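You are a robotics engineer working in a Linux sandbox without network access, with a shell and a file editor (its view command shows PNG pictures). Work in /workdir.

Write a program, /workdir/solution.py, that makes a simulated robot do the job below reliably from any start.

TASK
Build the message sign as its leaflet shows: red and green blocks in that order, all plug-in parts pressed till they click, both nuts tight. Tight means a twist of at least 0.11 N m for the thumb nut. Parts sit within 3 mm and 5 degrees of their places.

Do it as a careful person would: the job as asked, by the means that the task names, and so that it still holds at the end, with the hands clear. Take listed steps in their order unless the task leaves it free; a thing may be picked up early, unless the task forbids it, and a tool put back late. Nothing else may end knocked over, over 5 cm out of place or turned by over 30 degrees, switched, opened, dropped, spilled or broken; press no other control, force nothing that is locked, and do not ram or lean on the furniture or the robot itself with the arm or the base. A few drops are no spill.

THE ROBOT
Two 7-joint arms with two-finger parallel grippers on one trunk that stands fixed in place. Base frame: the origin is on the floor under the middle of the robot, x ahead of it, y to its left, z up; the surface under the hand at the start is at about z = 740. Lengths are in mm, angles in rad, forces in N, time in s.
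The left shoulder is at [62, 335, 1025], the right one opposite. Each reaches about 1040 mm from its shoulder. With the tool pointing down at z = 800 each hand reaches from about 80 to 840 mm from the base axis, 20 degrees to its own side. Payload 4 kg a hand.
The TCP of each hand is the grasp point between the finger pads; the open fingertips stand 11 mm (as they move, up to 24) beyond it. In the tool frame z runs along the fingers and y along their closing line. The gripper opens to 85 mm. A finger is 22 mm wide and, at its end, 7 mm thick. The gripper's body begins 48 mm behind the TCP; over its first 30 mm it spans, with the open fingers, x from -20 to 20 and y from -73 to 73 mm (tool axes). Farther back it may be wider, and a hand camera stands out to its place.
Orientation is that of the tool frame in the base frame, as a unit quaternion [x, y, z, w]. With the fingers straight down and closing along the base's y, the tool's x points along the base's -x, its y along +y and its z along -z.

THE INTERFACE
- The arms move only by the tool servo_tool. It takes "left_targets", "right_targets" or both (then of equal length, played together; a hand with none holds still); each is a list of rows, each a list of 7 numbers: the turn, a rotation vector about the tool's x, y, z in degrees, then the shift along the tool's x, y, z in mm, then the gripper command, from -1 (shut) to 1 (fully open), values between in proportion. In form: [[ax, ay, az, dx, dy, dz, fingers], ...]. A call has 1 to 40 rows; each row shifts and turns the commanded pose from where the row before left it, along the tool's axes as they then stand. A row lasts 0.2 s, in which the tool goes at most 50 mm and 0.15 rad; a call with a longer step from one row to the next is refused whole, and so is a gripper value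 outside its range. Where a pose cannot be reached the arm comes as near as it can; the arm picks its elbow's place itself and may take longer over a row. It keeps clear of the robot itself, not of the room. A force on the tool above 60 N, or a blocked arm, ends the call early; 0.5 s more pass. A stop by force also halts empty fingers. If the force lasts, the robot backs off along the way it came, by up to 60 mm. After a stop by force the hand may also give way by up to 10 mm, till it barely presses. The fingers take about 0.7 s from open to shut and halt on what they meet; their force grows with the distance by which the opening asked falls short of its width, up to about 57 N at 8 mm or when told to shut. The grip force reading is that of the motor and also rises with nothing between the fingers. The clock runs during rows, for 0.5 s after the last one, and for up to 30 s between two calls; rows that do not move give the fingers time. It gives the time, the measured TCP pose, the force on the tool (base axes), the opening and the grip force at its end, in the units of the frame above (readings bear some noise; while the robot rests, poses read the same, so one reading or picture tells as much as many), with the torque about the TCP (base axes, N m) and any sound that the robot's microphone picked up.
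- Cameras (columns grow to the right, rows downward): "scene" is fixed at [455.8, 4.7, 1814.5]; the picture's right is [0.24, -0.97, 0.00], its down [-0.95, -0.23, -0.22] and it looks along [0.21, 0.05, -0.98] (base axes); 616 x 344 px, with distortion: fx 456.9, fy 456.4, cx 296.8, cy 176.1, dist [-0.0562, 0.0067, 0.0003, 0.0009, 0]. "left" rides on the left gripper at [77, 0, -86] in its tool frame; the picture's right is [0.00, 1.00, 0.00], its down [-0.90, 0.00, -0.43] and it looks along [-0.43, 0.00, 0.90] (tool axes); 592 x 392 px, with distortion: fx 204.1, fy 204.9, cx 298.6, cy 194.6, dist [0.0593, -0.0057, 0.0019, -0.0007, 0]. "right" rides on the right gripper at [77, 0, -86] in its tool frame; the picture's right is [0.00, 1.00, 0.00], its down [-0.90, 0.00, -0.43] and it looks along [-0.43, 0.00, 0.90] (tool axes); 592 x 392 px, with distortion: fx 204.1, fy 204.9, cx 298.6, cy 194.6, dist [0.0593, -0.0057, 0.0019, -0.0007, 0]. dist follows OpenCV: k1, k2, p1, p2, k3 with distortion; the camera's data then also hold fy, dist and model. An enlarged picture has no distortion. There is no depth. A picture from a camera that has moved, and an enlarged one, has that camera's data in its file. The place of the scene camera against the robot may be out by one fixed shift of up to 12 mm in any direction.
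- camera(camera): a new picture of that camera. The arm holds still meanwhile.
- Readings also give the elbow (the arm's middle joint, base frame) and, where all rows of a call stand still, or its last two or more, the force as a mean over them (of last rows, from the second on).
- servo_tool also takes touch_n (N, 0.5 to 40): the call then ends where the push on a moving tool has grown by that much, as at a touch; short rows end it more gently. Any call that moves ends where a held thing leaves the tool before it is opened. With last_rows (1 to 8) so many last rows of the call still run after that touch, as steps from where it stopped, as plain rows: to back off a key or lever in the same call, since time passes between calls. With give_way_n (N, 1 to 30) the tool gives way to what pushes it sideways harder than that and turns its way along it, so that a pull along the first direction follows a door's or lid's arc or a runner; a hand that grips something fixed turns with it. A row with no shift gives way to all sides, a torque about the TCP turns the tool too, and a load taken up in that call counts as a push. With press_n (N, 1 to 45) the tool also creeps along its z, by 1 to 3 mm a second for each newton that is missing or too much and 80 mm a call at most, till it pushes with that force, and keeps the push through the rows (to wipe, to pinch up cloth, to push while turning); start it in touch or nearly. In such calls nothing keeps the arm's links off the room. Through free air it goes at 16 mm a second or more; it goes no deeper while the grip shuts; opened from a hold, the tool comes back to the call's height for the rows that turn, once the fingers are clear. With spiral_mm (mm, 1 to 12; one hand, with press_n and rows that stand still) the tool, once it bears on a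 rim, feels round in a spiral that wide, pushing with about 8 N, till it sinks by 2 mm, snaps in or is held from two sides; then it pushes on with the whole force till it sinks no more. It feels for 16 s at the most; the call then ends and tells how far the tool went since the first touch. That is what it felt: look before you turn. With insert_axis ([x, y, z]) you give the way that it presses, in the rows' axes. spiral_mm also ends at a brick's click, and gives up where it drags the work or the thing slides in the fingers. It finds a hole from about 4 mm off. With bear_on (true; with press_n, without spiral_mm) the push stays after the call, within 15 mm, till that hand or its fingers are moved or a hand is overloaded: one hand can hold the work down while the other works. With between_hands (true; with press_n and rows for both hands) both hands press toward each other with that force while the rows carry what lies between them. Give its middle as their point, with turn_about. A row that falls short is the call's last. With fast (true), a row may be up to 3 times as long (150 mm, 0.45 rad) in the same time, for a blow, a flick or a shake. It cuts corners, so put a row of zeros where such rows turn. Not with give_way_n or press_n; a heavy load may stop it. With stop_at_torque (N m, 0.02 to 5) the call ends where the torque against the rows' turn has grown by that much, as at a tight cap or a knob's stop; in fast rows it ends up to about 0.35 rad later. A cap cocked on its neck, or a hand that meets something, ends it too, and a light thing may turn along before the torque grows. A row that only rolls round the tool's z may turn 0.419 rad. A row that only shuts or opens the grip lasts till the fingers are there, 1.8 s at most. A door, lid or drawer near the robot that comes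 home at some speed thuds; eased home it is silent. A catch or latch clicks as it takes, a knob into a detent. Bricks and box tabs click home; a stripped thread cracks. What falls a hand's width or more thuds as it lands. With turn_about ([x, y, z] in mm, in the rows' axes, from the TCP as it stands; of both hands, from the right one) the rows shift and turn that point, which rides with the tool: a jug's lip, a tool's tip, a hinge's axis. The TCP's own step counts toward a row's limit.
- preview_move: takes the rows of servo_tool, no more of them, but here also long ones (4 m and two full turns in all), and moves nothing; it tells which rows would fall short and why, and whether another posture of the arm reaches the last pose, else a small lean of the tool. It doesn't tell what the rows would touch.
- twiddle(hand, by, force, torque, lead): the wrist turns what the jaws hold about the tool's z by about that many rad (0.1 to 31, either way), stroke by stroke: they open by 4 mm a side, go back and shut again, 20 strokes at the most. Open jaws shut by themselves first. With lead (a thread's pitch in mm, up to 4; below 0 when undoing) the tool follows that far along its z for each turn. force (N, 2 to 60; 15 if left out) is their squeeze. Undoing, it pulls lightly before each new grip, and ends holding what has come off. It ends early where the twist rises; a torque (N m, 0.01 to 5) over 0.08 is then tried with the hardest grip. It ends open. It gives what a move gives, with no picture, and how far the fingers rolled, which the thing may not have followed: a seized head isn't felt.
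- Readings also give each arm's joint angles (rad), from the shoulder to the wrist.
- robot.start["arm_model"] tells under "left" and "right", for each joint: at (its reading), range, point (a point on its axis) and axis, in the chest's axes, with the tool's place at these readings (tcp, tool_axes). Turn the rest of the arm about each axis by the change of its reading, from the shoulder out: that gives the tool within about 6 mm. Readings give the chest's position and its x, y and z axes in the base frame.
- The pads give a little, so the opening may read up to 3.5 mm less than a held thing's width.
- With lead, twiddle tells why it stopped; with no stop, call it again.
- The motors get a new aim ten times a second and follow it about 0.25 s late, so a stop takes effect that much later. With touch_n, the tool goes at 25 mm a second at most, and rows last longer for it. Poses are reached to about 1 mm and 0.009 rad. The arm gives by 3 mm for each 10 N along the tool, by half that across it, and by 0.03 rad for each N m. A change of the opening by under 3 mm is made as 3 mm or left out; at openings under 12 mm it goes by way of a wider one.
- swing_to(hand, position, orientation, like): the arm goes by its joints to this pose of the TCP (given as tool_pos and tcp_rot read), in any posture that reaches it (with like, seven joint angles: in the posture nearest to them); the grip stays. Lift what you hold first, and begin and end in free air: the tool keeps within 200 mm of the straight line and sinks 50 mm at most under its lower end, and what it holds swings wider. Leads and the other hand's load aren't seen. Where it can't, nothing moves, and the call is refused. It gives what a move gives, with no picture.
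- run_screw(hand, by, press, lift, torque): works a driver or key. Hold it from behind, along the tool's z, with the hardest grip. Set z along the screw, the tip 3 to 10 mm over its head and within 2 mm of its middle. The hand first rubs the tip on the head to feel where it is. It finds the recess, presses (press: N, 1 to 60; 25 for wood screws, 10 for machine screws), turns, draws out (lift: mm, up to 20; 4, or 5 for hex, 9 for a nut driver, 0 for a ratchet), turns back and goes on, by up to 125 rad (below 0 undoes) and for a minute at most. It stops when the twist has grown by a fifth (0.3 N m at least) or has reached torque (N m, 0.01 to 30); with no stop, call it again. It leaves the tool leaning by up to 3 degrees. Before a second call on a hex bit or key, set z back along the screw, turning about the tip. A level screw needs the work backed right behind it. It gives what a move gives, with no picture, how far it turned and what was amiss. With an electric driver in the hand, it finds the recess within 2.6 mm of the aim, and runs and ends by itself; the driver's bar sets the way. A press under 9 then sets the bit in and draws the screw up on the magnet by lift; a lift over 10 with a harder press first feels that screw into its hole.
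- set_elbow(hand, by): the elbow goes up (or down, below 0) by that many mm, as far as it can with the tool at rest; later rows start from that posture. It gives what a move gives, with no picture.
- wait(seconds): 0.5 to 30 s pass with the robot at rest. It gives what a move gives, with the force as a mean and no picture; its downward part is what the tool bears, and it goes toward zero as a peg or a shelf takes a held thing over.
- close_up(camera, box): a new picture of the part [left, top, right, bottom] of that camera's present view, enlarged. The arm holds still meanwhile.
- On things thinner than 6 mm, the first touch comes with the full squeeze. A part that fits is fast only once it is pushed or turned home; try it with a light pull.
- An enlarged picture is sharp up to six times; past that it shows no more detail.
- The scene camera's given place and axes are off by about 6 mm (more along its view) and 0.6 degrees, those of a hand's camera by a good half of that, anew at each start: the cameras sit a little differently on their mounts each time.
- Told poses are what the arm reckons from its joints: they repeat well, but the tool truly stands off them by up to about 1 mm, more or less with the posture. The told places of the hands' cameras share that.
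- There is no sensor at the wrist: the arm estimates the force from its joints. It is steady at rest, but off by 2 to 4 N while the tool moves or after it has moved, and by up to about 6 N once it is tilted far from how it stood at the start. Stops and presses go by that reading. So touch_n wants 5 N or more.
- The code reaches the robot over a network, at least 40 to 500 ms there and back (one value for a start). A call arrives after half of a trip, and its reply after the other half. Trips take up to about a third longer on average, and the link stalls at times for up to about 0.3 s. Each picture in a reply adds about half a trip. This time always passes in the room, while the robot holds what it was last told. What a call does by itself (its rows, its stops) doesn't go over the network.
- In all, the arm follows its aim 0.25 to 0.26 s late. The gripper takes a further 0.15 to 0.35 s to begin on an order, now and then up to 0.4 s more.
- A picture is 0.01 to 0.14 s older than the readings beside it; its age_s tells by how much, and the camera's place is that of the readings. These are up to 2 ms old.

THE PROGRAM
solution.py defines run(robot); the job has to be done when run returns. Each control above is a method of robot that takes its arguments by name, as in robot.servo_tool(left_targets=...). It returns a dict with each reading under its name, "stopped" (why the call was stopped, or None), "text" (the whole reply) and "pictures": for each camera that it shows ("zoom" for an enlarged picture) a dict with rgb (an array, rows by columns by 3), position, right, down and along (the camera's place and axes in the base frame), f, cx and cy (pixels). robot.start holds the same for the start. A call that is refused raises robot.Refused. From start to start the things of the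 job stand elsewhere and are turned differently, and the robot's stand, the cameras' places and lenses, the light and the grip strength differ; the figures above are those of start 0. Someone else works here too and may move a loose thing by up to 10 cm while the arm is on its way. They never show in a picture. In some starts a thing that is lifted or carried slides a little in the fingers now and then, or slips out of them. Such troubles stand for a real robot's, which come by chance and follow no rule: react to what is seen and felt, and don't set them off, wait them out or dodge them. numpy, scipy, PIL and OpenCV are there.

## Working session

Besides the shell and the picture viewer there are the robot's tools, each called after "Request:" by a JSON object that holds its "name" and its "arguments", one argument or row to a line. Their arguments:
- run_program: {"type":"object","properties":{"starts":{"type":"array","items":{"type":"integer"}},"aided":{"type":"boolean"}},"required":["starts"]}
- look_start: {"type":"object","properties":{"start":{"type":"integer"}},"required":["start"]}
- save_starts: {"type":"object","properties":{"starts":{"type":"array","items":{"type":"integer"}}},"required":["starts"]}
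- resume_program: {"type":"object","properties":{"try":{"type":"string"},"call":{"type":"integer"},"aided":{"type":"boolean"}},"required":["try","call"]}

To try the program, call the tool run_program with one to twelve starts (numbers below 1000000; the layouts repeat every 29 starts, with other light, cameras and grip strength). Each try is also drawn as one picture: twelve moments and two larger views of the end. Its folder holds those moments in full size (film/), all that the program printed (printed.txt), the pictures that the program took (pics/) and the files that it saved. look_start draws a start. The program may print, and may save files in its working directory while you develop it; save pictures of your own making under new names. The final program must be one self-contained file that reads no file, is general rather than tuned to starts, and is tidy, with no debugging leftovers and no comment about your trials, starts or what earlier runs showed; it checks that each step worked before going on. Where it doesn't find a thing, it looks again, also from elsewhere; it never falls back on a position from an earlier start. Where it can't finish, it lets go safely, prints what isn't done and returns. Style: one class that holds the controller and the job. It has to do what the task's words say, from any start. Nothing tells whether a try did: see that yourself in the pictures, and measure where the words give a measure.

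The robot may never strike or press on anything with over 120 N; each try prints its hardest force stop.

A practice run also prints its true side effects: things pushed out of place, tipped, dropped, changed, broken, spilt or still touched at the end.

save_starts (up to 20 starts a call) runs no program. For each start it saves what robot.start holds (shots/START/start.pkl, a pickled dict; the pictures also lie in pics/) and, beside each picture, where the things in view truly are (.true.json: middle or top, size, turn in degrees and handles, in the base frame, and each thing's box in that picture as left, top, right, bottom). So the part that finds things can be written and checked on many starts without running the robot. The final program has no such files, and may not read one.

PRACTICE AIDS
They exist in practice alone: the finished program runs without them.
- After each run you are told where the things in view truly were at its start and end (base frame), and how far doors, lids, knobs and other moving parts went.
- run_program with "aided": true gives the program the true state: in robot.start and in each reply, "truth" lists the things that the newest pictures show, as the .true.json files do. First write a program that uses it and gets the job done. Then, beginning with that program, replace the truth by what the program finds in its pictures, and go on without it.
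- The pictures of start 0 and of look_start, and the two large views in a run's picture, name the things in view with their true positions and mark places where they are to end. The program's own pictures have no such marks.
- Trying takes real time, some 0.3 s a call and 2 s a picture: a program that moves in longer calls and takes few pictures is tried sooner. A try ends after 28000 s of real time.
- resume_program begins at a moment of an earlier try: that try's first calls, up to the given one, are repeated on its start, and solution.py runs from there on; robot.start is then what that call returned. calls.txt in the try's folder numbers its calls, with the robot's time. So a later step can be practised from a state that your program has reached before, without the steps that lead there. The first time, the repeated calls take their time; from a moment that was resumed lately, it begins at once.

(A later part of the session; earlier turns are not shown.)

```bash
cd /workdir && cat p2_vision.py
```

```text
def level_grid(low, high, z, cell):
    x, y = np.meshgrid(np.arange(low[0], high[0], cell), np.arange(low[1], high[1], cell), indexing="ij")
    return np.dstack([x, y, np.full_like(x, z)])


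def around(point, half):
    return np.asarray(point, float) + [[half * i, half * j, 0] for i in (-1, 1) for j in (-1, 1)]


def outline(x, y, z, length, width, wall=0.0, hollow=False, steps=(1.0, 3.0)):
    """Edge samples of a rectangle: point, normal away from the material, height of the wall below."""
    rows = []
    for axis, (across, along) in enumerate(((length, width), (width, length))):
        spread = np.linspace(-along / 2 + 0.8, along / 2 - 0.8, int(along / steps[axis]))
        for side in (-1, 1):
            edge = np.zeros((len(spread), 6))
            edge[:, axis], edge[:, 1 - axis] = side * across / 2, spread
            edge[:, 3 + axis] = -side if hollow else side
            rows.append(edge + (x, y, z, 0, 0, wall))
    return np.vstack(rows)


def circle(x, y, z, radius, wall=0.0, hollow=False, count=24):
    bearing = (np.arange(count) + 0.5) * 2 * np.pi / count
    spokes = np.stack([np.cos(bearing), np.sin(bearing)], 1)
    return np.column_stack([spokes * radius + (x, y), np.full(count, z), -spokes if hollow else spokes,
                            np.full(count, wall)])


def edges_in(mix, *groups):
    """Edge samples together with the mix of red, green and blue in which their material is the brighter side."""
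    rows = np.vstack(groups)
    return np.column_stack([rows, np.tile(mix, (len(rows), 1))])


def drum(radius, length):
    """Edge samples of a drum that lies along x."""
    edges = outline(0, 0, radius, length, 2 * radius, steps=(0.7, 0.7))
    rise = np.sqrt(radius ** 2 - edges[:, 1] ** 2)
    return edges + np.outer(rise, (0, 0, 1, 0, 0, 2))


def pins(length):
    """Edge samples of the two golden rows of pins of a part that lies on its back."""
    return edges_in((1, 0, -1), *(outline(x, 0, 14, 2.5, length, 5, steps=(0.6, 1)) for x in (-12.9, 12.9)))


def stud_holes(z):
    return [circle(x, 0, z, 2.95, hollow=True, count=32) for x in (-STUD, STUD)]


def grasp_at(x, z, width, lean):
    """The tool with its fingertips at a place and its camera on the +x side, toward which the fingers lean."""
    axes = turn((0, -lean, 0)) @ turn((0, 0, 180)) @ DOWN
    return frame(np.array([x, 0, z]) - axes[:, 2] * tip_depth(width), axes)


def tipping(size, period, edges, turns, tips, lean, pivot, by):
    """A part that lies the wrong way up. Taken at one of some turns, with the fingertips at a place and the camera
    leaning low, it is tipped by so many degrees onto a pivot, from which it settles on its next side."""
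    tool = grasp_at(*tips, size[1], -lean)
    return dict(size=size, width=size[1], tips=3, lies=0, period=period, edges=edges,
                ways=[(yaw, tool, size[1]) for yaw in turns],
                tipped=frame((0, 0, 0), turn((0, -by, 0))) @ frame((-pivot[0], 0, -pivot[1])))


BLOCKS = ("red", "green")
PLUG_IN = (*BLOCKS, "buzzer", "card")
STUD, STUD_TOP = 158.0, 48.0
SLOTS = 38.6 * (2.5 - np.arange(6))
END_SLOT = 131.8
RAIL = 105.0
DOTS = [circle(4.673 * (i - 3.5), 4.673 * (j - 3.5), 14, 1.93, count=8) for i in range(8) for j in range(8)]

# A part's frame has its origin in the middle of its underside, and the jaws close along its y.
# width: between the jaws; tips: height of the fingertips on it; lies, seat: height of its underside on the table and
# in the sign; period: the turn after which it looks the same from above (0: any); clear, entered: the heights over
# its seat above which it touches nothing, and below which it has found its opening.
BLOCK = dict(size=(38, 38, 14), width=38, tips=3.5, lies=0, seat=15, period=90, clear=11, entered=2.8, floor=0)
OVERTURNED_BLOCK = tipping((38, 38, 14), 180,
                           np.vstack([pins(20), edges_in((0.5, 0, 0.5), outline(0, 0, 9, 38, 38, steps=(1, 1)))]),
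                           range(0, 360, 90), (-5, 9), 45, (-19, 9), 108)
PARTS = {
    "plate": dict(size=(344, 58, 8), width=58, tips=2, lies=0, seat=0, period=180,
                  edges=edges_in((0, -0.55, 1), outline(0, 0, 8, 344, 58))),
    "board": dict(size=(332, 44, 8), width=44, tips=-2.5, lies=14, seat=12, period=360, clear=42, entered=3.5, rough=(36, 3),
                  edges=edges_in((1, 0, 0), outline(0, 0, 8, 286, 36), circle(END_SLOT, 0, 6.9, 3.2, hollow=True),
                                 *[outline(x, y, 6.9, 12.4 if x == -END_SLOT else 20.4, 2.9, hollow=True)
                                   for x in (*SLOTS, -END_SLOT) for y in (-12.9, 12.9)])),
    "surround": dict(size=(344, 58, 24), width=58, tips=6, lies=0, seat=8, period=180, clear=36, entered=3.5,
                     edges=edges_in((1, 0, -1), outline(0, 0, 24, 344, 58, 24), *stud_holes(24),
                                    outline(0, 0, 24, 292, 50, 24, True, (99, 3)))),
    "window": dict(size=(344, 58, 3), width=58, tips=-3, lies=14, seat=32, period=180, clear=22, entered=6.5,
                   edges=edges_in((0.7, -1.6, 0.25), outline(0, 0, 3, 344, 58), *stud_holes(3))),
    "bezel": dict(size=(344, 58, 5), width=58, tips=-2, lies=14, seat=35, period=180, clear=19, entered=5.5,
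                  edges=edges_in((0.25, -1, 0.25), outline(0, 0, 5, 344, 58, 5),
                                 outline(0, 0, 5, 220, 39.2, 5, True, (99, 3)))),
    "rest": dict(size=(220, 72, 14), lies=0, period=180,
                 edges=edges_in((1, 0, 0), outline(0, 0, 3, 200, 72, steps=(99, 3)),
                                *[outline(x, 0, 14, 10, 72, 11, steps=(1, 1)) for x in (-RAIL, RAIL)])),
    "holder": dict(size=(30, 30, 10), width=30, tips=2.5, lies=0, period=90,
                   edges=edges_in((1, 0, 0), outline(0, 0, 10, 30, 30, steps=(1, 1)), circle(0, 0, 10, 4, hollow=True))),
    "red": dict(BLOCK, edges=edges_in((1, -1, 0), *DOTS)),
    "green": dict(BLOCK, edges=edges_in((-1, 1, 0), *DOTS)),
    "card": dict(size=(20, 38, 14), width=21.6, tips=7.7, lies=0, seat=15, period=180, clear=11, entered=6.5, rough=(38, 3.5),
                 edges=np.vstack([edges_in((-0.5, -0.5, 1), outline(0, 0, 6.6, 20, 38, 1.6, steps=(1, 1))),
                                  edges_in((1, 0, 0), outline(0, 0, 14, 15.4, 21.6, steps=(1, 1)))])),
    "buzzer": dict(size=(18, 18, 15), width=18, tips=6.5, lies=0, seat=15, period=0, clear=11, entered=3.6, shows=0.65,
                   edges=edges_in((0, -1, 0), circle(0, 0, 14.5, 8.95, 9.5, count=48),
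                                  circle(0, 0, 15, 1.5, hollow=True, count=32))),
    "nut": dict(size=(22, 22, 15), width=21.5, tips=4, lies=0, seat=40, period=0, clear=14, entered=6,
                edges=edges_in((1, 0, -1), circle(0, 0, 14.3, 10.6, 14, count=64))),
    "overturned red": OVERTURNED_BLOCK,
    "overturned green": OVERTURNED_BLOCK,
    "overturned card": tipping((38, 20, 14), 180,
                               np.vstack([edges_in((-0.5, -0.5, 1), outline(0, 0, 9, 38, 20, 1.6, steps=(1, 1))), pins(12)]),
                               (0, 180), (-5, 9), 45, (-19, 9), 108),
    "overturned buzzer": tipping((18, 18, 15), 0,
                                 np.vstack([edges_in((0, -1, 0), circle(0, 0, 9.5, 8.95, 9.5, count=48)),
                                            edges_in((1, 0, -1), circle(0, 0, 15, 2.9, count=32))]),
                                 range(0, 360, 30), (-2, 6.3), 30, (-9, 0), 72),
    "toppled buzzer": tipping((20, 18, 18), 360,
                              edges_in((0.6, -1, 0), drum(9, 9.5), outline(-7.5, 0, 9, 5.5, 6, steps=(0.7, 0.4))),
                              [0], (-1, 9), 40, (-10.25, 0), 90),
    "overturned nut": tipping((22, 21.5, 15), 0,
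                              edges_in((1, 0, -1), circle(0, 0, 14.3, 10.6, 14, count=64),
                                       circle(0, 0, 15, 2.7, hollow=True)),
                              range(0, 360, 30), (-2, 7), 30, (-11, 0), 72),
    "toppled nut": tipping((15, 21.5, 22), 180, edges_in((1, 0, -1), drum(10.7, 15)), [0], (0, 9), 30, (-7.5, 0), 72),
}

STRAY = 115  # mm that a part may come to lie from where its fall was noticed
CELL = 2.0
GRID = level_grid((300, -720), (1060, 620), TABLE + 12, CELL)
MAT = np.float32([105, 145, 108])
GROUNDS = ("mat", "paper", "dark")
SMALL = {"red": (19, 29), "green": (19, 29), "card": (19, 24), "buzzer": (9, 14), "nut": (11, 16), "holder": (15, 23)}


def sample(view, image, points):
    """Values of an image of this view at points in the room, and whether they are in the picture."""
    pixels = project(view, points).astype(np.float32)
    inside = np.all((pixels > 1.5) & (pixels < np.array(image.shape[1::-1]) - 2.5), -1)
    values = cv2.remap(image, pixels[..., 0], pixels[..., 1], cv2.INTER_CUBIC, borderMode=cv2.BORDER_REPLICATE)
    return values, inside


def hidden(view, points):
    """Which points lie behind one of the boxes that stand in this view."""
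    covered = np.zeros(np.shape(points)[:-1], bool)
    for pose, half in view.get("boxes", ()):
        back = np.linalg.inv(pose)
        eye = apply(back, view["pose"][:3, 3])
        ray = apply(back, points) - eye + 1e-9
        first, second = (-np.asarray(half) - eye) / ray, (np.asarray(half) - eye) / ray
        enter, leave = np.minimum(first, second).max(-1), np.maximum(first, second).min(-1)
        covered |= (enter < np.minimum(leave, 1)) & (leave > 0)
    return covered


def silhouette(view, edges, pose):
    """The part's edge samples as this view sees them: a wall that faces the camera ends at its foot."""
    normals = edges[:, 3:5] @ pose[:3, :2].T
    facing = np.sum(normals * (view["pose"][:3, 3] - apply(pose, edges[:, :3])), 1) > 0
    return edges[:, :3] - np.outer(facing * edges[:, 5], UP), normals


def slopes(view, mix, floor, grid, blur):
    """Directions of the steps in a mix of colours on a level grid of points, each of about unit length."""
    values, inside = sample(view, np.float32(np.maximum(view["rgb"] @ mix, floor)), grid)
    values = cv2.GaussianBlur(values, (0, 0), blur)
    slope = np.dstack(np.gradient(values)) * blur * 2.5
    seen = cv2.erode((inside & ~hidden(view, grid)).astype(np.uint8), np.ones((5, 5), np.uint8))
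    return slope / (np.linalg.norm(slope, axis=2, keepdims=True) + 8) * seen[..., None], seen


def search(part, views, guess, reach, yaws, cell, allowed=None, tilts=((0, 0),)):
    """The pose near a guess at which the part's edges best match the views, and how well (up to 1). The part is
    tried with each tilt about the middle of its top."""
    top = guess[2, 3] + part["size"][2]
    radius = int(np.hypot(*part["size"][:2]) / 2 / cell * 1.15 + 12 / cell)
    margin = np.asarray(reach) + radius * cell
    grid = level_grid(guess[:2, 3] - margin, guess[:2, 3] + margin, top, cell)
    mix = part["edges"][0, 6:]
    edges = part["edges"][np.all(part["edges"][:, 6:] == mix, 1)]
    fields = [slopes(view, mix, part.get("floor", -np.inf), grid, 1.3) for view in views]
    count = sum(seen for _, seen in fields).astype(np.float32)
    field = (sum(slope for slope, _ in fields) / np.maximum(count, 1)[..., None]).astype(np.float32)
    field = np.dstack([field, np.minimum(count, 1)])
    places = grid[radius:-radius, radius:-radius]
    best = (-1.0, guess)
    for yaw, tilt in product(yaws, tilts):
        pose = level(*guess[:2, 3], top, yaw) @ frame((0, 0, 0), turn((*tilt, 0))) @ frame((0, 0, -part["size"][2]))
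        local, normals = silhouette(views[0], edges, pose)
        points = apply(pose, local if len(views) == 1 else edges[:, :3])
        if len(views) == 1:
            rays = points - views[0]["pose"][:3, 3]
            points = points + rays * (top - points[:, 2:]) / rays[:, 2:]
            normals = np.cross(rays, np.cross(pose[:3, 2], normals))[:, :2] * np.sign(-rays @ pose[:3, 2:3])
            normals /= np.linalg.norm(normals, axis=1, keepdims=True)
        cells = np.clip(np.round((points[:, :2] - guess[:2, 3]) / cell).astype(int) + radius, 0, 2 * radius)
        kernel = np.zeros((2 * radius + 1, 2 * radius + 1, 3), np.float32)
        np.add.at(kernel, tuple(cells.T), np.column_stack([-normals[:, :2], np.ones(len(cells))]) / len(cells))
        along, across, seen = (cv2.matchTemplate(field[..., k], kernel[..., k], cv2.TM_CCORR) for k in range(3))
        score = (along + across) / np.maximum(seen, 0.8 * seen.max() + 1e-6)
        if allowed is not None:
            score = np.where(allowed(places), score, -1)
        peak = np.unravel_index(np.argmax(score), score.shape)
        if score[peak] > best[0]:
            best = (float(score[peak]), shifted(pose, (*(places[peak][:2] - guess[:2, 3]), 0)))
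    return best[1], best[0]


def edge_hits(view, part, pose, span):
    """Looks across each visible edge sample for the step of colour nearest to it."""
    local, normals = silhouette(view, part["edges"], pose)
    points = apply(pose, local)
    pixel = np.linalg.norm(points - view["pose"][:3, 3], axis=1).mean() / view["f"]
    pace = pixel / 3
    offsets = np.arange(-int((span + 3 * pixel) / pace), int((span + 3 * pixel) / pace) + 1) * pace
    colours, inside = sample(view, np.float32(view["rgb"]), points[:, None] + offsets[:, None] * normals[:, None])
    values = np.maximum(np.einsum("ijk,ik->ij", colours, part["edges"][:, 6:]), part.get("floor", -np.inf))
    visible = inside[:, np.abs(offsets) <= span].all(1) & ~hidden(view, points)
    drop = -gaussian_filter1d(values, 2.5, axis=1, order=1) * 8
    crest = (drop >= np.roll(drop, 1, 1)) & (drop > np.roll(drop, -1, 1)) & (np.abs(offsets) <= span + pixel / 2)
    merit = np.where(crest, drop, 0) * np.exp(-0.5 * (offsets / (span + pixel)) ** 2)
    peak = np.clip(np.argmax(merit, 1), 1, len(offsets) - 2)
    before, at, after = (drop[np.arange(len(peak)), peak + k] for k in (-1, 0, 1))
    found = visible & (merit.max(1) > 4)
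    offset = offsets[peak] + pace * np.clip((before - after) / np.minimum(2 * (before - 2 * at + after), -1e-6), -1, 1)
    hits = points + offset[:, None] * normals
    planes = np.cross(hits - view["pose"][:3, 3], np.cross(pose[:3, 2], normals))
    planes /= np.linalg.norm(planes, axis=1, keepdims=True)
    rows = np.column_stack([local, hits, planes, np.sum(planes * normals, 1), at / (at + 15), np.full(len(at), pixel)])
    return rows[found], int(visible.sum())


def fit(part, views, guess, doubt, spans=(2.0, 1.0, 0.5)):
    """Fits the part's pose to the edges in the views. Doubt is that of the guess, in the part's axes (mm,
    degrees). Returns the pose, the share of visible edges that agree, and the doubt that is left."""
    pose, spread, agree = guess, 0.0, 0.0
    prior = np.diag(1 / np.r_[doubt, 0.1] ** 2)
    normal = prior
    for span in spans:
        found = [edge_hits(view, part, pose, span) for view in views]
        rows, visible = np.vstack([rows for rows, _ in found]), sum(count for _, count in found)
        if len(rows) < 12:
            return guess, 0.0, np.asarray(doubt, float)
        local, hits, planes, (lean, strength, pixel) = rows[:, :3], rows[:, 3:6], rows[:, 6:9], rows[:, 9:].T
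        for scale in np.geomspace(span, max(span / 4, 0.12), 6):
            miss = np.sum(planes * (apply(pose, local) - hits), 1) + spread * lean
            own = planes @ pose[:3, :3]
            slope = np.column_stack([own, np.radians(np.cross(local, own)), lean])
            weight = strength / (1 + (miss / scale) ** 2) ** 2 / pixel ** 2
            change = np.linalg.inv(guess) @ pose
            normal = slope.T @ (weight[:, None] * slope) + prior
            step = -np.linalg.solve(normal, slope.T @ (weight * miss)
                                    + prior @ np.r_[change[:3, 3], turn_of(change[:3, :3]), spread])
            pose, spread = pose @ frame(step[:3], turn(step[3:6])), spread + step[6]
        agree = np.sum(np.abs(miss) < 0.15 + 0.6 * pixel) / visible
    return pose, float(agree), np.sqrt(np.diag(np.linalg.inv(normal)))[:6]


def is_long(kind):
    return PARTS[kind]["size"][0] > 100


def corners(kind, margin=0.0):
    length, width, height = PARTS[kind]["size"]
    return np.array([(i * (length / 2 + margin), j * (width / 2 + margin), z)
                     for i in (-1, 1) for j in (-1, 1) for z in (0, height)])


def body(kind, pose):
    """The box that a part fills."""
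    half = np.array(PARTS[kind]["size"]) / 2
    return pose @ frame((0, 0, half[2])), half


def grasp_of(kind):
    """The tool in a part's frame. A long part is held near enough to one end for the camera to see it."""
    return grasp_at(70.0 * is_long(kind), PARTS[kind]["tips"], PARTS[kind]["width"], 0)


def rough_grasps(kind, pose):
    """Ways to take a part from wherever it lies: its turn, the tool on it and the width to hold."""
    part = PARTS[kind]
    width, tips = part.get("rough", (part["width"], part["tips"]))
    if is_long(kind):
        return [(yaw, grasp_at(x, max(tips, table), width, 0), width) for yaw in (0, 180) for x in (0, 35, 70, -35, -70)
                for table in [TABLE - 1 - apply(pose @ spin(yaw), (x, 0, 0))[2] + (width / 2 + 12) * abs(pose[2, 1])]
                if table < part["size"][2] - 2]
    return [(yaw, grasp_at(x, max(tips, 1.5 + 11 * np.sin(np.radians(lean))), across, lean), across)
            for yaw in range(0, 360, {0: 30, 360: 180}.get(part["period"], 90))
            for x, lean in (*product([0], (0, 15, 25, 35, 45, 55)), (-6, 0), (6, 0))
            for across in [part["size"][0] if yaw % 180 else width]]


def lies_level(kind, pose, height):
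    """Whether a part's underside is at this height over the table."""
    return np.abs(apply(pose, corners(kind))[::2, 2] - TABLE - height).max() < 2.5


def agreement(part, views, pose, chosen):
    """The share of some of a part's edges that the views show where a pose has them."""
    doubt = (0.3, 0.2, 0.1, 0.01, 0.01, 0.01)
    return fit(dict(part, edges=part["edges"][chosen]), views, pose, doubt, spans=(1.0,))[1]


def locate(kind, view, guess, reach, swing, part=None):
    """A part that lies level within reach (mm) and swing (degrees) of a guess: its pose and how well it shows.
    The sides of a long part match wherever it lies along them, so its ends have to show too."""
    part = part or PARTS[kind]
    cell, pace = (1.0, 0.5) if is_long(kind) else (0.5, 3.0)
    yaws = yaw_of(guess) + pace * np.arange(-(swing // pace), swing // pace + 1) if part["period"] else [yaw_of(guess)]
    rough, score = search(part, [view], guess, (reach, reach), yaws, cell)
    pose, agree, _ = fit(part, [view], rough, (2, 2, 0.4, 0.1, 0.1, 2 if part["period"] else 0.01),
                         spans=(2 * cell, cell * 1.2, 0.5))
    if is_long(kind):
        agree = min(agree, 1.6 * agreement(part, [view], pose, np.abs(part["edges"][:, 3]) > 0.7))
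    print('  locate',kind,round(score,2),round(agree,2),pose[:3,3].round(1),round(yaw_of(pose),2)) #DBG
    return level(*pose[:2, 3], guess[2, 3], yaw_of(pose)), min(score, agree)


def locate_askew(kind, views, guess, reach, allowed=None):
    """A part that may lie tilted or on other things, within reach of a guess: its pose and how well it shows.
    Each match in one view is tried at several depths against all views. A tie goes to the usual way of lying."""
    part, found = PARTS[kind], []
    if is_long(kind):
        cell, yaws = 1.5, yaw_of(guess) + np.arange(-40, 41)
        layers = [(12, [(0, 0), (-20, 0), (20, 0), (0, -6), (0, 6)]), (30, [(0, 0)])]
    else:
        cell, pace = 0.8, max(5, part["period"] / 30)
        yaws = yaw_of(guess) + np.arange(-part["period"] / 2, part["period"] / 2 + 0.1, pace)
        layers = [(5, [leaning(heading, by) for heading in range(0, 360, 30) for by in (20, 38)]), (18, [(0, 0)])]
    spans = (3 * cell, 2 * cell, 0.6)

    def match(view, height, tilts):
        return search(part, [view], level(*guess[:2, 3], TABLE + height), (reach, reach), yaws, cell, allowed, tilts)[0]

    for view in views:
        pose, agree, _ = fit(part, views, match(view, part["lies"], [(0, 0)]), (3, 3, 0.4, 0.1, 0.1, 3), spans)
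        found.append((pose, agree + 0.05))
        for rough in (match(view, *layer) for layer in layers):
            ray = rough[:3, 3] - view["pose"][:3, 3]
            found += [fit(part, views, shifted(rough, ray * depth / ray[2]), (3, 3, 3, 6, 6, 3), spans)[:2]
                      for depth in range(-12, 13, 4)]
    middle = np.array(part["size"]) * UP / 2
    return max(found, key=lambda fitted: fitted[1] - (apply(fitted[0], middle)[2] < TABLE + middle[2] - 2.5))


def stud_offset(view, foot):
    """How far a stud, bright against the bezel, stands from the place expected for its foot; zero if unclear."""
    middle = foot + 3.2 * UP
    grid = level_grid(middle[:2] - 9, middle[:2] + 9.1, middle[2], 0.2)
    light = np.uint8(np.clip(sample(view, np.float32(view["rgb"].mean(2)), grid)[0], 0, 255))
    bright = morph(morph(light > 1.25 * cv2.medianBlur(light, 61) + 4, cv2.MORPH_OPEN, 3), cv2.MORPH_CLOSE, 7)
    labels = cv2.connectedComponents(np.uint8(bright))[1]
    blob = bright & (labels == labels[len(labels) // 2, len(labels) // 2])
    print('  stud',blob.sum()*.04,(grid[blob].mean(0) - middle).round(2) if blob.any() else None) #DBG
    if not 22 < blob.sum() * 0.2 ** 2 < 45:
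        return np.zeros(3)
    return grid[blob].mean(0) - middle
```

```bash
cd /workdir && cat p2b_survey.py p3_arm.py
```

```text
def from_above(view, grid):
    """The view's colours on a level grid, balanced so that the mat looks as usual, and which cells it sees."""
    colours, inside = sample(view, np.float32(view["rgb"]), grid)
    colours, seen = np.maximum(colours, 0), inside & ~hidden(view, grid)
    green = seen & (colours[..., 1] > 1.12 * colours[..., ::2].max(-1))
    return colours * (MAT / np.median(colours[green], 0) if green.sum() > 200 else 1), seen


def ramp(value, low, high):
    return np.clip((value - low) / (high - low), 0, 1)


def morph(mask, operation, size):
    return cv2.morphologyEx(np.uint8(mask), operation, np.ones((int(size),) * 2, np.uint8)) > 0


def shades(colours):
    """How much each cell looks like the mat, like paper and like each kind of small part, from 0 to 1."""
    fine = np.log(colours[..., 1] + 20)
    grain = cv2.medianBlur(np.float32(np.abs(fine - cv2.medianBlur(np.float32(fine), 3))), 5)
    red, green, blue = np.moveaxis(np.log(cv2.GaussianBlur(colours, (0, 0), 0.6) + 8), -1, 0)
    grey = ramp(abs(green - red), 0.24, 0.14) * ramp(abs(green - blue), 0.3, 0.15)
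    paper, dark = ramp(green, 4.8, 5.0) * grey, ramp(green, 4.5, 4.2)
    return {
        "mat": ramp(abs(green - red - 0.31), 0.2, 0.12) * ramp(abs(green - blue - 0.27), 0.2, 0.12)
        * ramp(grain, 0.035, 0.015) * (1 - dark),
        "paper": paper,
        "dark": dark,
        "holder": paper,
        "red": ramp(red - green, 0.0, 0.3) * ramp(green - blue, 0.6, 0.35),
        "green": ramp(grain, 0.015, 0.04) * ramp(green - np.maximum(red, blue), 0.02, 0.12),
        "card": 3.5 * ramp(blue - green, -0.02, 0.12) * ramp(blue - red, 0.2, 0.35),
        "buzzer": ramp(green, 4.85, 4.5) * grey,
        "nut": ramp(green - blue, 0.35, 0.6) * ramp(red - green, -0.25, -0.05) * ramp(red - green, 0.7, 0.5),
    }


def ring_mean(values, inner, outer):
    reach = int(outer / CELL)
    radius = CELL * np.hypot(*np.mgrid[-reach:reach + 1, -reach:reach + 1])
    kernel = np.float32((radius >= inner) & (radius <= outer))
    return cv2.filter2D(np.float32(values), -1, kernel / kernel.sum(), borderType=cv2.BORDER_CONSTANT)


def footprint(kind, pose, margin=0.0):
    """The cells of the table's grid that a part covers."""
    local = apply(np.linalg.inv(pose), GRID)
    return np.all(np.abs(local[..., :2]) < np.array(PARTS[kind]["size"][:2]) / 2 + margin, -1)


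def at_cells(values, points):
    cells = np.clip((points[..., :2] - GRID[0, 0, :2]) / CELL + 0.5, 0, np.array(values.shape) - 1).astype(int)
    return values[cells[..., 0], cells[..., 1]]


def table_maps(views):
    """For each place of the table, how much it looks like the mat, like paper and like each kind of small part."""
    sights = [from_above(view, GRID) for view in views]
    aside = np.array([np.where(seen, np.linalg.norm(GRID[..., :2] - view["pose"][:2, 3], axis=2), np.inf)
                      for view, (_, seen) in zip(views, sights)])
    maps = dict.fromkeys((*GROUNDS, *SMALL), 0)
    for number, (colours, seen) in enumerate(sights):
        shade = shades(colours)
        for kind in GROUNDS:
            maps[kind] = maps[kind] + shade[kind] * seen * (aside.argmin(0) == number)
        for kind, (filled, clear) in SMALL.items():
            like = np.minimum(ring_mean(shade[kind] * seen, 0, filled), 1) - ring_mean(shade[kind], clear, clear + 6)
            like *= ramp(ring_mean(shade["mat"] * seen, clear + 2, clear + 12), 0.1, 0.75)
            maps[kind] = np.maximum(maps[kind], like * seen * (aside[number] < aside.min(0) + 130))
    return maps


def peaks(likeness):
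    """The places of the table's grid that stand out, best first."""
    likeness = likeness.copy()
    while likeness.max() > 0.25:
        place = GRID[np.unravel_index(np.argmax(likeness), likeness.shape)]
        yield place[:2]
        likeness[np.linalg.norm(GRID - place, axis=2) < 30] = 0


def find_long(kind, views, taken):
    """The pose of a long part in the survey, outside the cells that are taken, or None."""
    part = PARTS[kind]
    middle = level(*GRID.mean((0, 1))[:2], TABLE + part["lies"])
    for yaws in (np.arange(66, 114, 1.5), np.arange(0, 180, 1.5)):
        pose, score = search(part, views, middle, (300, 520), yaws, 2.5, lambda places: ~at_cells(taken, places))
        if score > 0.3:
            return pose
    return None


def identify(kind, views, spot, others):
    """How a fallen part lies near a spot, away from the others of its kind: posture, pose and how well it shows.
    A part with few edges is only sought where two views show its colour."""
    allowed = np.ones(GRID.shape[:2], bool)
    if kind in ("buzzer", "card", "nut"):
        sights = [from_above(view, GRID) for view in views]
        allowed = sum(morph(ring_mean(shades(colours)[kind] * seen, 0, 5) > 0.6, cv2.MORPH_DILATE, 13)
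                      for colours, seen in sights) > 1
    for other in others:
        allowed &= np.linalg.norm(GRID[..., :2] - other[:2, 3], axis=2) > 0.7 * PARTS[kind]["size"][0]
    found = [(posture, *locate_askew(posture, views, spot, STRAY, lambda places: at_cells(allowed, places)))
             for posture in PARTS if posture.split()[-1] == kind]
    print('  postures',[(k,round(a,2),p[:3,3].round().tolist()) for k,p,a in found]) #DBG
    return max(found, key=lambda match: match[2])


def read_strip(view, scale):
    """The colours of the blocks in the leaflet's picture of the sign from above, from left to right, or None.
    That is a long bar of clear colours, black all round. The scale is in pixels to a millimetre."""
    colours = cv2.GaussianBlur(np.float32(view["rgb"]), (0, 0), 0.9 * scale)
    bright = colours.min(2) > np.percentile(colours.min(2), 70)
    red, green, blue = np.moveaxis(np.log(colours / np.median(colours[bright], 0) + 0.03), -1, 0)
    is_red = (red - green > 0.25) & (green - blue < 0.25)
    is_green = (green - red > 0.25) & (green - blue > 0.1)
    lit = morph(morph(is_red | is_green, cv2.MORPH_CLOSE, 4 * scale), cv2.MORPH_OPEN, 6 * scale)
    count, labels = cv2.connectedComponents(np.uint8(lit))
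    for label in range(1, count):
        bar = labels == label
        places = np.argwhere(bar)[:, ::-1]
        _, sides, axes = np.linalg.svd(places - places.mean(0), full_matrices=False)
        along = places @ axes[0] * np.sign(axes[0, 0])
        rim = morph(bar, cv2.MORPH_DILATE, 6 * scale) & ~bar
        if 95 < np.ptp(along) / scale < 190 and 5 < sides[0] / sides[1] < 7.5 and np.percentile(green[rim], 85) < -0.68:
            bins = np.digitize(along, np.linspace(along.min(), along.max(), len(SLOTS) + 1)[1:-1])
            shares = np.bincount(bins, is_red[bar] * 1.0 - is_green[bar]) / np.maximum(np.bincount(bins), 1)
            if np.abs(shares).min() > 0.65:
                return ["red" if share > 0 else "green" for share in shares]
    return None


def by_label(view, pose):
    """A block's pose with its y toward a labelled side, where the pins are, or None if the view leaves doubt."""
    eye = apply(np.linalg.inv(pose), view["pose"][:3, 3])
    side = 90 * np.floor(np.degrees(np.arctan2(eye[1], eye[0])) / 90)
    spots = [[(19, y, z) for y in row for z in (8, 9, 10)] for row in ((-6, -2, 2, 6), (-16, -14, 14, 16))]
    shade = []
    for yaw in (side, side + 90):
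        middle, ends = sample(view, np.float32(view["rgb"].mean(2)), apply(pose @ spin(yaw), spots))[0].mean(1)
        shade.append(middle / ends)
    print('  label',np.round(shade,2)) #DBG
    if min(shade) > 0.8 or np.ptp(shade) < 0.15:
        return None
    return pose @ spin(side + 90 * np.argmin(shade) - 90)


def unknown_things(maps, known):
    """Points on whatever is neither mat nor a known part. With no mat in front of it, it is beyond the table's
    edge. What is bulky and has no mat behind it stands at the back: the leaflet slopes up, a dark panel is upright."""
    mat, paper, dark = (maps[ground] > 0.5 for ground in GROUNDS)
    mat = morph(mat, cv2.MORPH_OPEN, 3)
    other = morph(~mat & ~known, cv2.MORPH_OPEN, 3)
    beyond, behind = np.cumsum(mat, 0) == 0, np.cumsum(mat[::-1], 0)[::-1] == 0
    bulky = morph(morph(other & ~beyond, cv2.MORPH_CLOSE, 5), cv2.MORPH_OPEN, 15)
    labels = cv2.connectedComponents(np.uint8(bulky))[1]
    standing = np.isin(labels, labels[bulky & behind])
    upright = standing & morph(dark, cv2.MORPH_DILATE, 15) & ~morph(paper, cv2.MORPH_DILATE, 31)
    height = np.where(beyond, -5, np.maximum(1.7 * CELL * np.cumsum(standing, 0), np.where(upright, 150, 10)))
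    return np.dstack([GRID[..., :2], TABLE + height])[::3, ::3][other[::3, ::3]]


def tops(kind):
    """Points on the upper faces of a part."""
    length, width, height = PARTS[kind]["size"]
    faces = [(0, 0, length, width, height)]
    if kind == "plate":
        faces += [(x, 0, 5, 5, z) for x in (-STUD, STUD) for z in (STUD_TOP / 2, STUD_TOP)]
    if kind == "rest":
        faces = [(0, 0, length, width, 3)] + [(x, 0, 10, width, height) for x in (-RAIL, RAIL)]
    if kind == "surround":
        faces = [(0, y, length, 4, z) for y in (-27, 27) for z in (height / 2, height)]
        faces += [(x, 0, 26, width, height) for x in (-159, 159)]
    return np.array([(along + x, across + y, z) for along, across, length, width, z in faces
                     for x in np.linspace(-length / 2, length / 2, int(length / 5) + 2)
                     for y in np.linspace(-width / 2, width / 2, int(width / 5) + 2)])


def clearance(points, pose, boxes):
    """The least distance from the points to boxes that are given in the frame of a pose, up to 30 mm."""
    local = apply(np.linalg.inv(pose), points[np.abs(points[:, :2] - pose[:2, 3]).max(1) < 230])
    least = 30.0
    for middle, half in boxes:
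        beyond = np.abs(local - middle) - half
        gaps = np.linalg.norm(np.maximum(beyond, 0), axis=1) + np.minimum(beyond.max(1), 0)
        least = gaps.min(initial=least)
    return least

TOPS = {kind: tops(kind) for kind in PARTS}
SWEEP = {"plate": [((0, 0, 20), (172, 29, 20))], "rest": [((0, 0, 10), (110, 36, 10)), ((0, 0, 17), (172, 29, 3))]}
OUTLINES = {"card": PARTS["card"], "holder": PARTS["holder"], **{kind: dict(PARTS[kind], edges=edges_in(mix, outline(0, 0, 14, 37, 37, steps=(1, 1))))
                                      for kind, mix in (("red", (1, -1, 0)), ("green", (-1, 1, -1)))}}
NAMES = {"plate": "back plate", "board": "driver board", "red": "red block", "green": "green block", "buzzer": "buzzer",
         "card": "controller card", "surround": "surround", "window": "window", "bezel": "bezel", "nut": "thumb nut",
         "holder": "buzzer holder"}
NAMES.update({posture: NAMES[posture.split()[-1]] for posture in PARTS if " " in posture})
SHOWS = 0.45
PITCH, TWIST = 0.8, 0.18
GIVE = 0.17  # mm that the arm yields across the tool for each newton
PRESSES = ((12, 22, 33, 45), (12, 22, 33, 45, 45, None), (12, 22, 33, 45, 45, None, None, None))
RETRIES = ((0, 0), (-0.7, 0), (0.7, 0), (0, 0), (0, 0.7), (0, -0.7), (-1.4, 0), (1.4, 0))  # mm beside a seat
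Grasp = namedtuple("Grasp", "merit hand yaw tool width opening")


class Trouble(Exception):
    """A step did not work."""


class Thing:
    def __init__(self, kind, pose):
        self.kind, self.pose = kind, pose


class Job:
    def __init__(self, robot):
        self.robot = robot
        self.now = robot.start
        self.aim = {hand: self.measured(hand) for hand in HANDS}
        self.fingers = {hand: 1.0 for hand in HANDS}
        self.heard, self.touched = "", set()
        self.things, self.steps, self.built, self.held, self.hold = [], [], [], {}, {}
        self.plate = self.sign = self.unknown = self.taken = self.grasp = self.borrowed = self.pulled_for = None
        self.doubtful, self.pulled, self.homes, self.fallen, self.surveys, self.gap = [], {}, {}, None, 0, 0.0
        self.lens, self.mount, self.mounts, self.fix, self.shoulder, self.roll_sign = {}, {}, {}, {}, {}, {}
        for hand in HANDS:
            picture = robot.start["pictures"][hand]
            self.lens[hand] = {key: picture.get(key) for key in ("f", "fy", "cx", "cy", "dist")}
            self.lens[hand]["size"] = picture["rgb"].shape[1::-1]
            self.note_mount(hand, told_pose(picture))
            self.fix[hand] = np.eye(4)
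            arm = robot.start["arm_model"][hand]
            shoulder, elbow, wrist = np.array(arm["point"])[[1, 3, 5]]
            self.shoulder[hand] = shoulder + robot.start["chest position"]
            self.roll_sign[hand] = np.sign(np.dot(arm["axis"][6], arm["tcp"] - wrist))
            self.arm_length = np.linalg.norm(elbow - shoulder) + np.linalg.norm(wrist - elbow)
            self.hand_length = np.linalg.norm(arm["tcp"] - wrist)

    def measured(self, hand):
        return frame(self.now[hand + "_tool_pos"], Rotation.from_quat(self.now[hand + "_tcp_rot"]).as_matrix())

    def note_mount(self, hand, told):
        """The tool's readings are noisy, so the camera's place on it is the median over all its pictures."""
        mount = np.linalg.inv(self.measured(hand)) @ told
        self.mounts.setdefault(hand, []).append([mount[:3, 3], turn_of(mount[:3, :3])])
        position, rotation = np.median(self.mounts[hand], 0)
        self.mount[hand] = frame(position, turn(rotation))

    def to_wrist(self, hand, pose):
        return pose[:3, 3] - self.hand_length * pose[:3, 2] - self.shoulder[hand]

    def bearing(self, hand, pose):
        x, y, _ = self.to_wrist(hand, pose)
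        return np.degrees(np.arctan2(y, x))

    def winding(self, hand, pose):
        return wrap(180 + self.bearing(hand, pose) - yaw_and_lean(pose)[0])

    def slack(self, hand, pose):
        return self.arm_length - np.linalg.norm(self.to_wrist(hand, pose))

    def reaches(self, hand, pose, margin=12.0):
        return margin <= self.slack(hand, pose) <= 480 and abs(self.winding(hand, pose)) <= 155

    def rows_to(self, hand, start, goal, step, roll=None):
        (yaw0, lean0), (yaw1, lean1) = yaw_and_lean(start), yaw_and_lean(goal)
        swing = wrap(yaw1 - yaw0)
        if roll is not None:
            swing += 360 * np.round((roll - swing) / 360)
        shift = goal[:3, 3] - start[:3, 3]
        count = int(max(np.linalg.norm(shift) / step, (abs(swing) + np.linalg.norm(lean1 - lean0)) / 8.0)) + 1
        rows, last = [], start
        for share in np.arange(1, count + 1) / count:
            pose = tool_pose(start[:3, 3] + share * shift, yaw0 + share * swing, lean0 + share * (lean1 - lean0))
            change = np.linalg.inv(last) @ pose
            spin, slide = np.round(turn_of(change[:3, :3]), 1), np.round(change[:3, 3], 1)
            rows.append([*spin.tolist(), *slide.tolist(), self.fingers[hand]])
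            last = last @ frame(slide, turn(spin))
        return rows, last

    def move(self, hand, *goals, step=45.0, rest=0, in_touch=False, **options):
        """Takes the tool through the goals, with the wrist rolling the way that it has room for. In touch with
        something, the arm gives and may end off its aim."""
        rows, last, still = [], self.aim[hand], [[0, 0, 0, 0, 0, 0, self.fingers[hand]]]
        wound = np.degrees(self.now[hand + "_joint angles"][6]) * self.roll_sign[hand]
        for goal in goals:
            roll = None
            if abs(wrap(yaw_and_lean(goal)[0] - yaw_and_lean(last)[0])) > 12 or distance(goal, last) > 150:
                roll = wound - self.winding(hand, goal) + self.bearing(hand, goal) - self.bearing(hand, last)
                wound = self.winding(hand, goal)
            more, last = self.rows_to(hand, last, goal, step, roll)
            rows += (still if rows else []) + more
        rows += still * rest
        start, self.heard = self.aim[hand], ""
        for first in range(0, len(rows), 40):
            self.now = self.robot.servo_tool(**{hand + "_targets": rows[first:first + 40]}, **options)
            self.heard += self.now["text"]
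            if self.now["stopped"]:
                break
        if not (options or in_touch or self.now["stopped"]) and distance(last, self.measured(hand)) > 2.5:
            self.now = self.robot.servo_tool(**{hand + "_targets": still * 5})
            self.heard += self.now["text"]
        actual, stopped = self.measured(hand), self.now["stopped"] or ""
        arrived = not stopped and (in_touch or distance(last, actual) < 4 and angle(last, actual) < 1.5)
        if in_touch or not arrived or "press_n" in options:
            self.touched.update(HANDS)
        if not arrived and not options: print('SHORT', hand, stopped, (actual-last)[:3,3], angle(last, actual), round(self.slack(hand,last)), self.now[hand+'_joint angles'], self.now[hand+'_elbow'], self.now[hand+'_ft_force'], notes(self.heard)) #DBG
        if "row's line" in stopped or "press_n" in options and "now the measured one" not in self.heard:
            way = last[:3, 3] - start[:3, 3] if stopped else last[:3, 2]
            self.aim[hand] = shifted(last, way * (way @ (actual - last)[:3, 3]) / (way @ way))
        else:
            self.aim[hand] = last if arrived else actual
        if "left the tool" in stopped and hand in self.held:
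            self.lose(hand)
        return arrived

    def lose(self, hand):
        """Notes where a part has slipped out of a hand."""
        kind = self.held.pop(hand).kind
        self.fallen = Thing(kind, self.measured(hand) @ self.hold[hand] @ spin(-self.grasp.yaw))
        raise Trouble(f"the {NAMES[kind]} slipped")

    def raised(self, hand, pose, height):
        """The pose lifted to a height and, where the arm is too short for that, drawn in toward the shoulder."""
        pose = shifted(pose, UP * max(0.0, height - pose[2, 3]))
        x, y, z = self.to_wrist(hand, pose)
        room = np.sqrt((self.arm_length - 6) ** 2 - z ** 2)
        return shifted(pose, np.array([x, y, 0]) * min(0.0, room / np.hypot(x, y) - 1))

    def swing(self, hand, goal, like):
        """Goes to a pose by the joints. That also renews the arm's own aim, which creeps after every touch."""
        try:
            self.now = self.robot.swing_to(hand=hand, position=goal[:3, 3].tolist(), like=list(like),
                                           orientation=Rotation.from_matrix(goal[:3, :3]).as_quat().tolist())
        except self.robot.Refused as why:
            print('refused',why) #DBG
            return
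        self.aim[hand] = self.measured(hand) if self.now["stopped"] else goal

    def travel(self, hand, goal, opening=None):
        """Goes to a pose over the top of everything on the table, once the other hand is out of the way."""
        self.park(HANDS[hand == "left"])
        self.rise(hand, CRUISE)
        if opening:
            self.fingers[hand] = opening / 42.5 - 1
        above = self.raised(hand, goal, CRUISE)
        self.move(hand, above)
        if hand in self.touched:
            self.swing(hand, above, self.now[hand + "_joint angles"])
            self.touched.remove(hand)
        if distance(self.aim[hand], goal) > 1:
            self.move(hand, goal)

    def rise(self, hand, height):
        if self.aim[hand][2, 3] < height - 5:
            self.move(hand, self.raised(hand, self.aim[hand], height))

    def park(self, hand):
        side = 1 if hand == "left" else -1
        spot = tool_pose((430, side * 520, 1000), -side * 90)
        if distance(self.aim[hand], spot) > 10:
            self.rise(hand, CRUISE + 40)
            self.move(hand, spot)
            self.swing(hand, spot, (-0.45, 0.3, 0, 1.6, 0, 1.2, -1.1))

    def settle(self, hand, goal, shift=0.6, tilt=0.35):
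        """Moves exactly to a pose. The joints stick on very short ways, so a miss is mended by a new approach."""
        self.move(hand, goal, step=20)
        for side in (1, -1, 1):
            actual = self.measured(hand)
            if np.linalg.norm(actual[:2, 3] - goal[:2, 3]) < shift and angle(actual, goal) < tilt:
                break
            print('   settle',(actual[:3,3]-goal[:3,3]).round(2),turn_of(actual[:3,:3]@goal[:3,:3].T).round(2)) #DBG
            self.move(hand, shifted(goal @ frame((0, 0, 0), turn((side, side, 2 * side))), (-6, 6 * side, 14)))
            self.move(hand, goal, step=20)

    def grip(self, hand, opening):
        self.fingers[hand] = float(np.clip(opening / 42.5 - 1, -1, 1))
        self.now = self.robot.servo_tool(**{hand + "_targets": [[0, 0, 0, 0, 0, 0, self.fingers[hand]]]})
        return self.now[hand + "_finger_gap"]

    def shoot(self, hand, points=None, box=None):
        """A picture from a hand's camera, enlarged to these points, with its true place and the hand's outline."""
        size = np.array([0, 0, *self.lens[hand]["size"]])
        box = size if box is None else np.tile(size[2:], 2) * box
        if points is not None:
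            eye = self.measured(hand) @ self.mount[hand] @ self.fix[hand]
            pixels = project(dict(self.lens[hand], pose=eye), points)
            box = np.clip([*pixels.min(0), *pixels.max(0)], [0, 0, 40, 40], [*(size[2:] - 40), *size[2:]])
        picture = self.robot.close_up(camera=hand, box=[int(round(side)) for side in box])["pictures"]["zoom"]
        told = told_pose(picture)
        self.note_mount(hand, told)
        tool = told @ np.linalg.inv(self.mount[hand])
        boxes = [(tool @ frame(middle), np.add(half, 1.0))
                 for middle, half in hand_boxes(np.clip(self.now[hand + "_finger_gap"], 0, 85))[:-1]]
        return dict(picture, told=told, pose=told @ self.fix[hand], tool=tool, boxes=boxes)

    def viewpoint(self, hand, point, span, yaw, tilt, lean=(0, 0)):
        """The tool's pose that has a point this far from the camera and this far off the tool's axis."""
        pose = tool_pose((0, 0, 0), yaw, lean)
        sight = pose[:3, :3] @ turn((0, -tilt, 0)) @ UP
        return shifted(pose, np.asarray(point, float) - span * sight - (pose @ self.mount[hand])[:3, 3])

    def outward(self, hand, point):
        x, y = np.asarray(point)[:2] - self.shoulder[hand][:2]
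        return np.degrees(np.arctan2(y, x))
```

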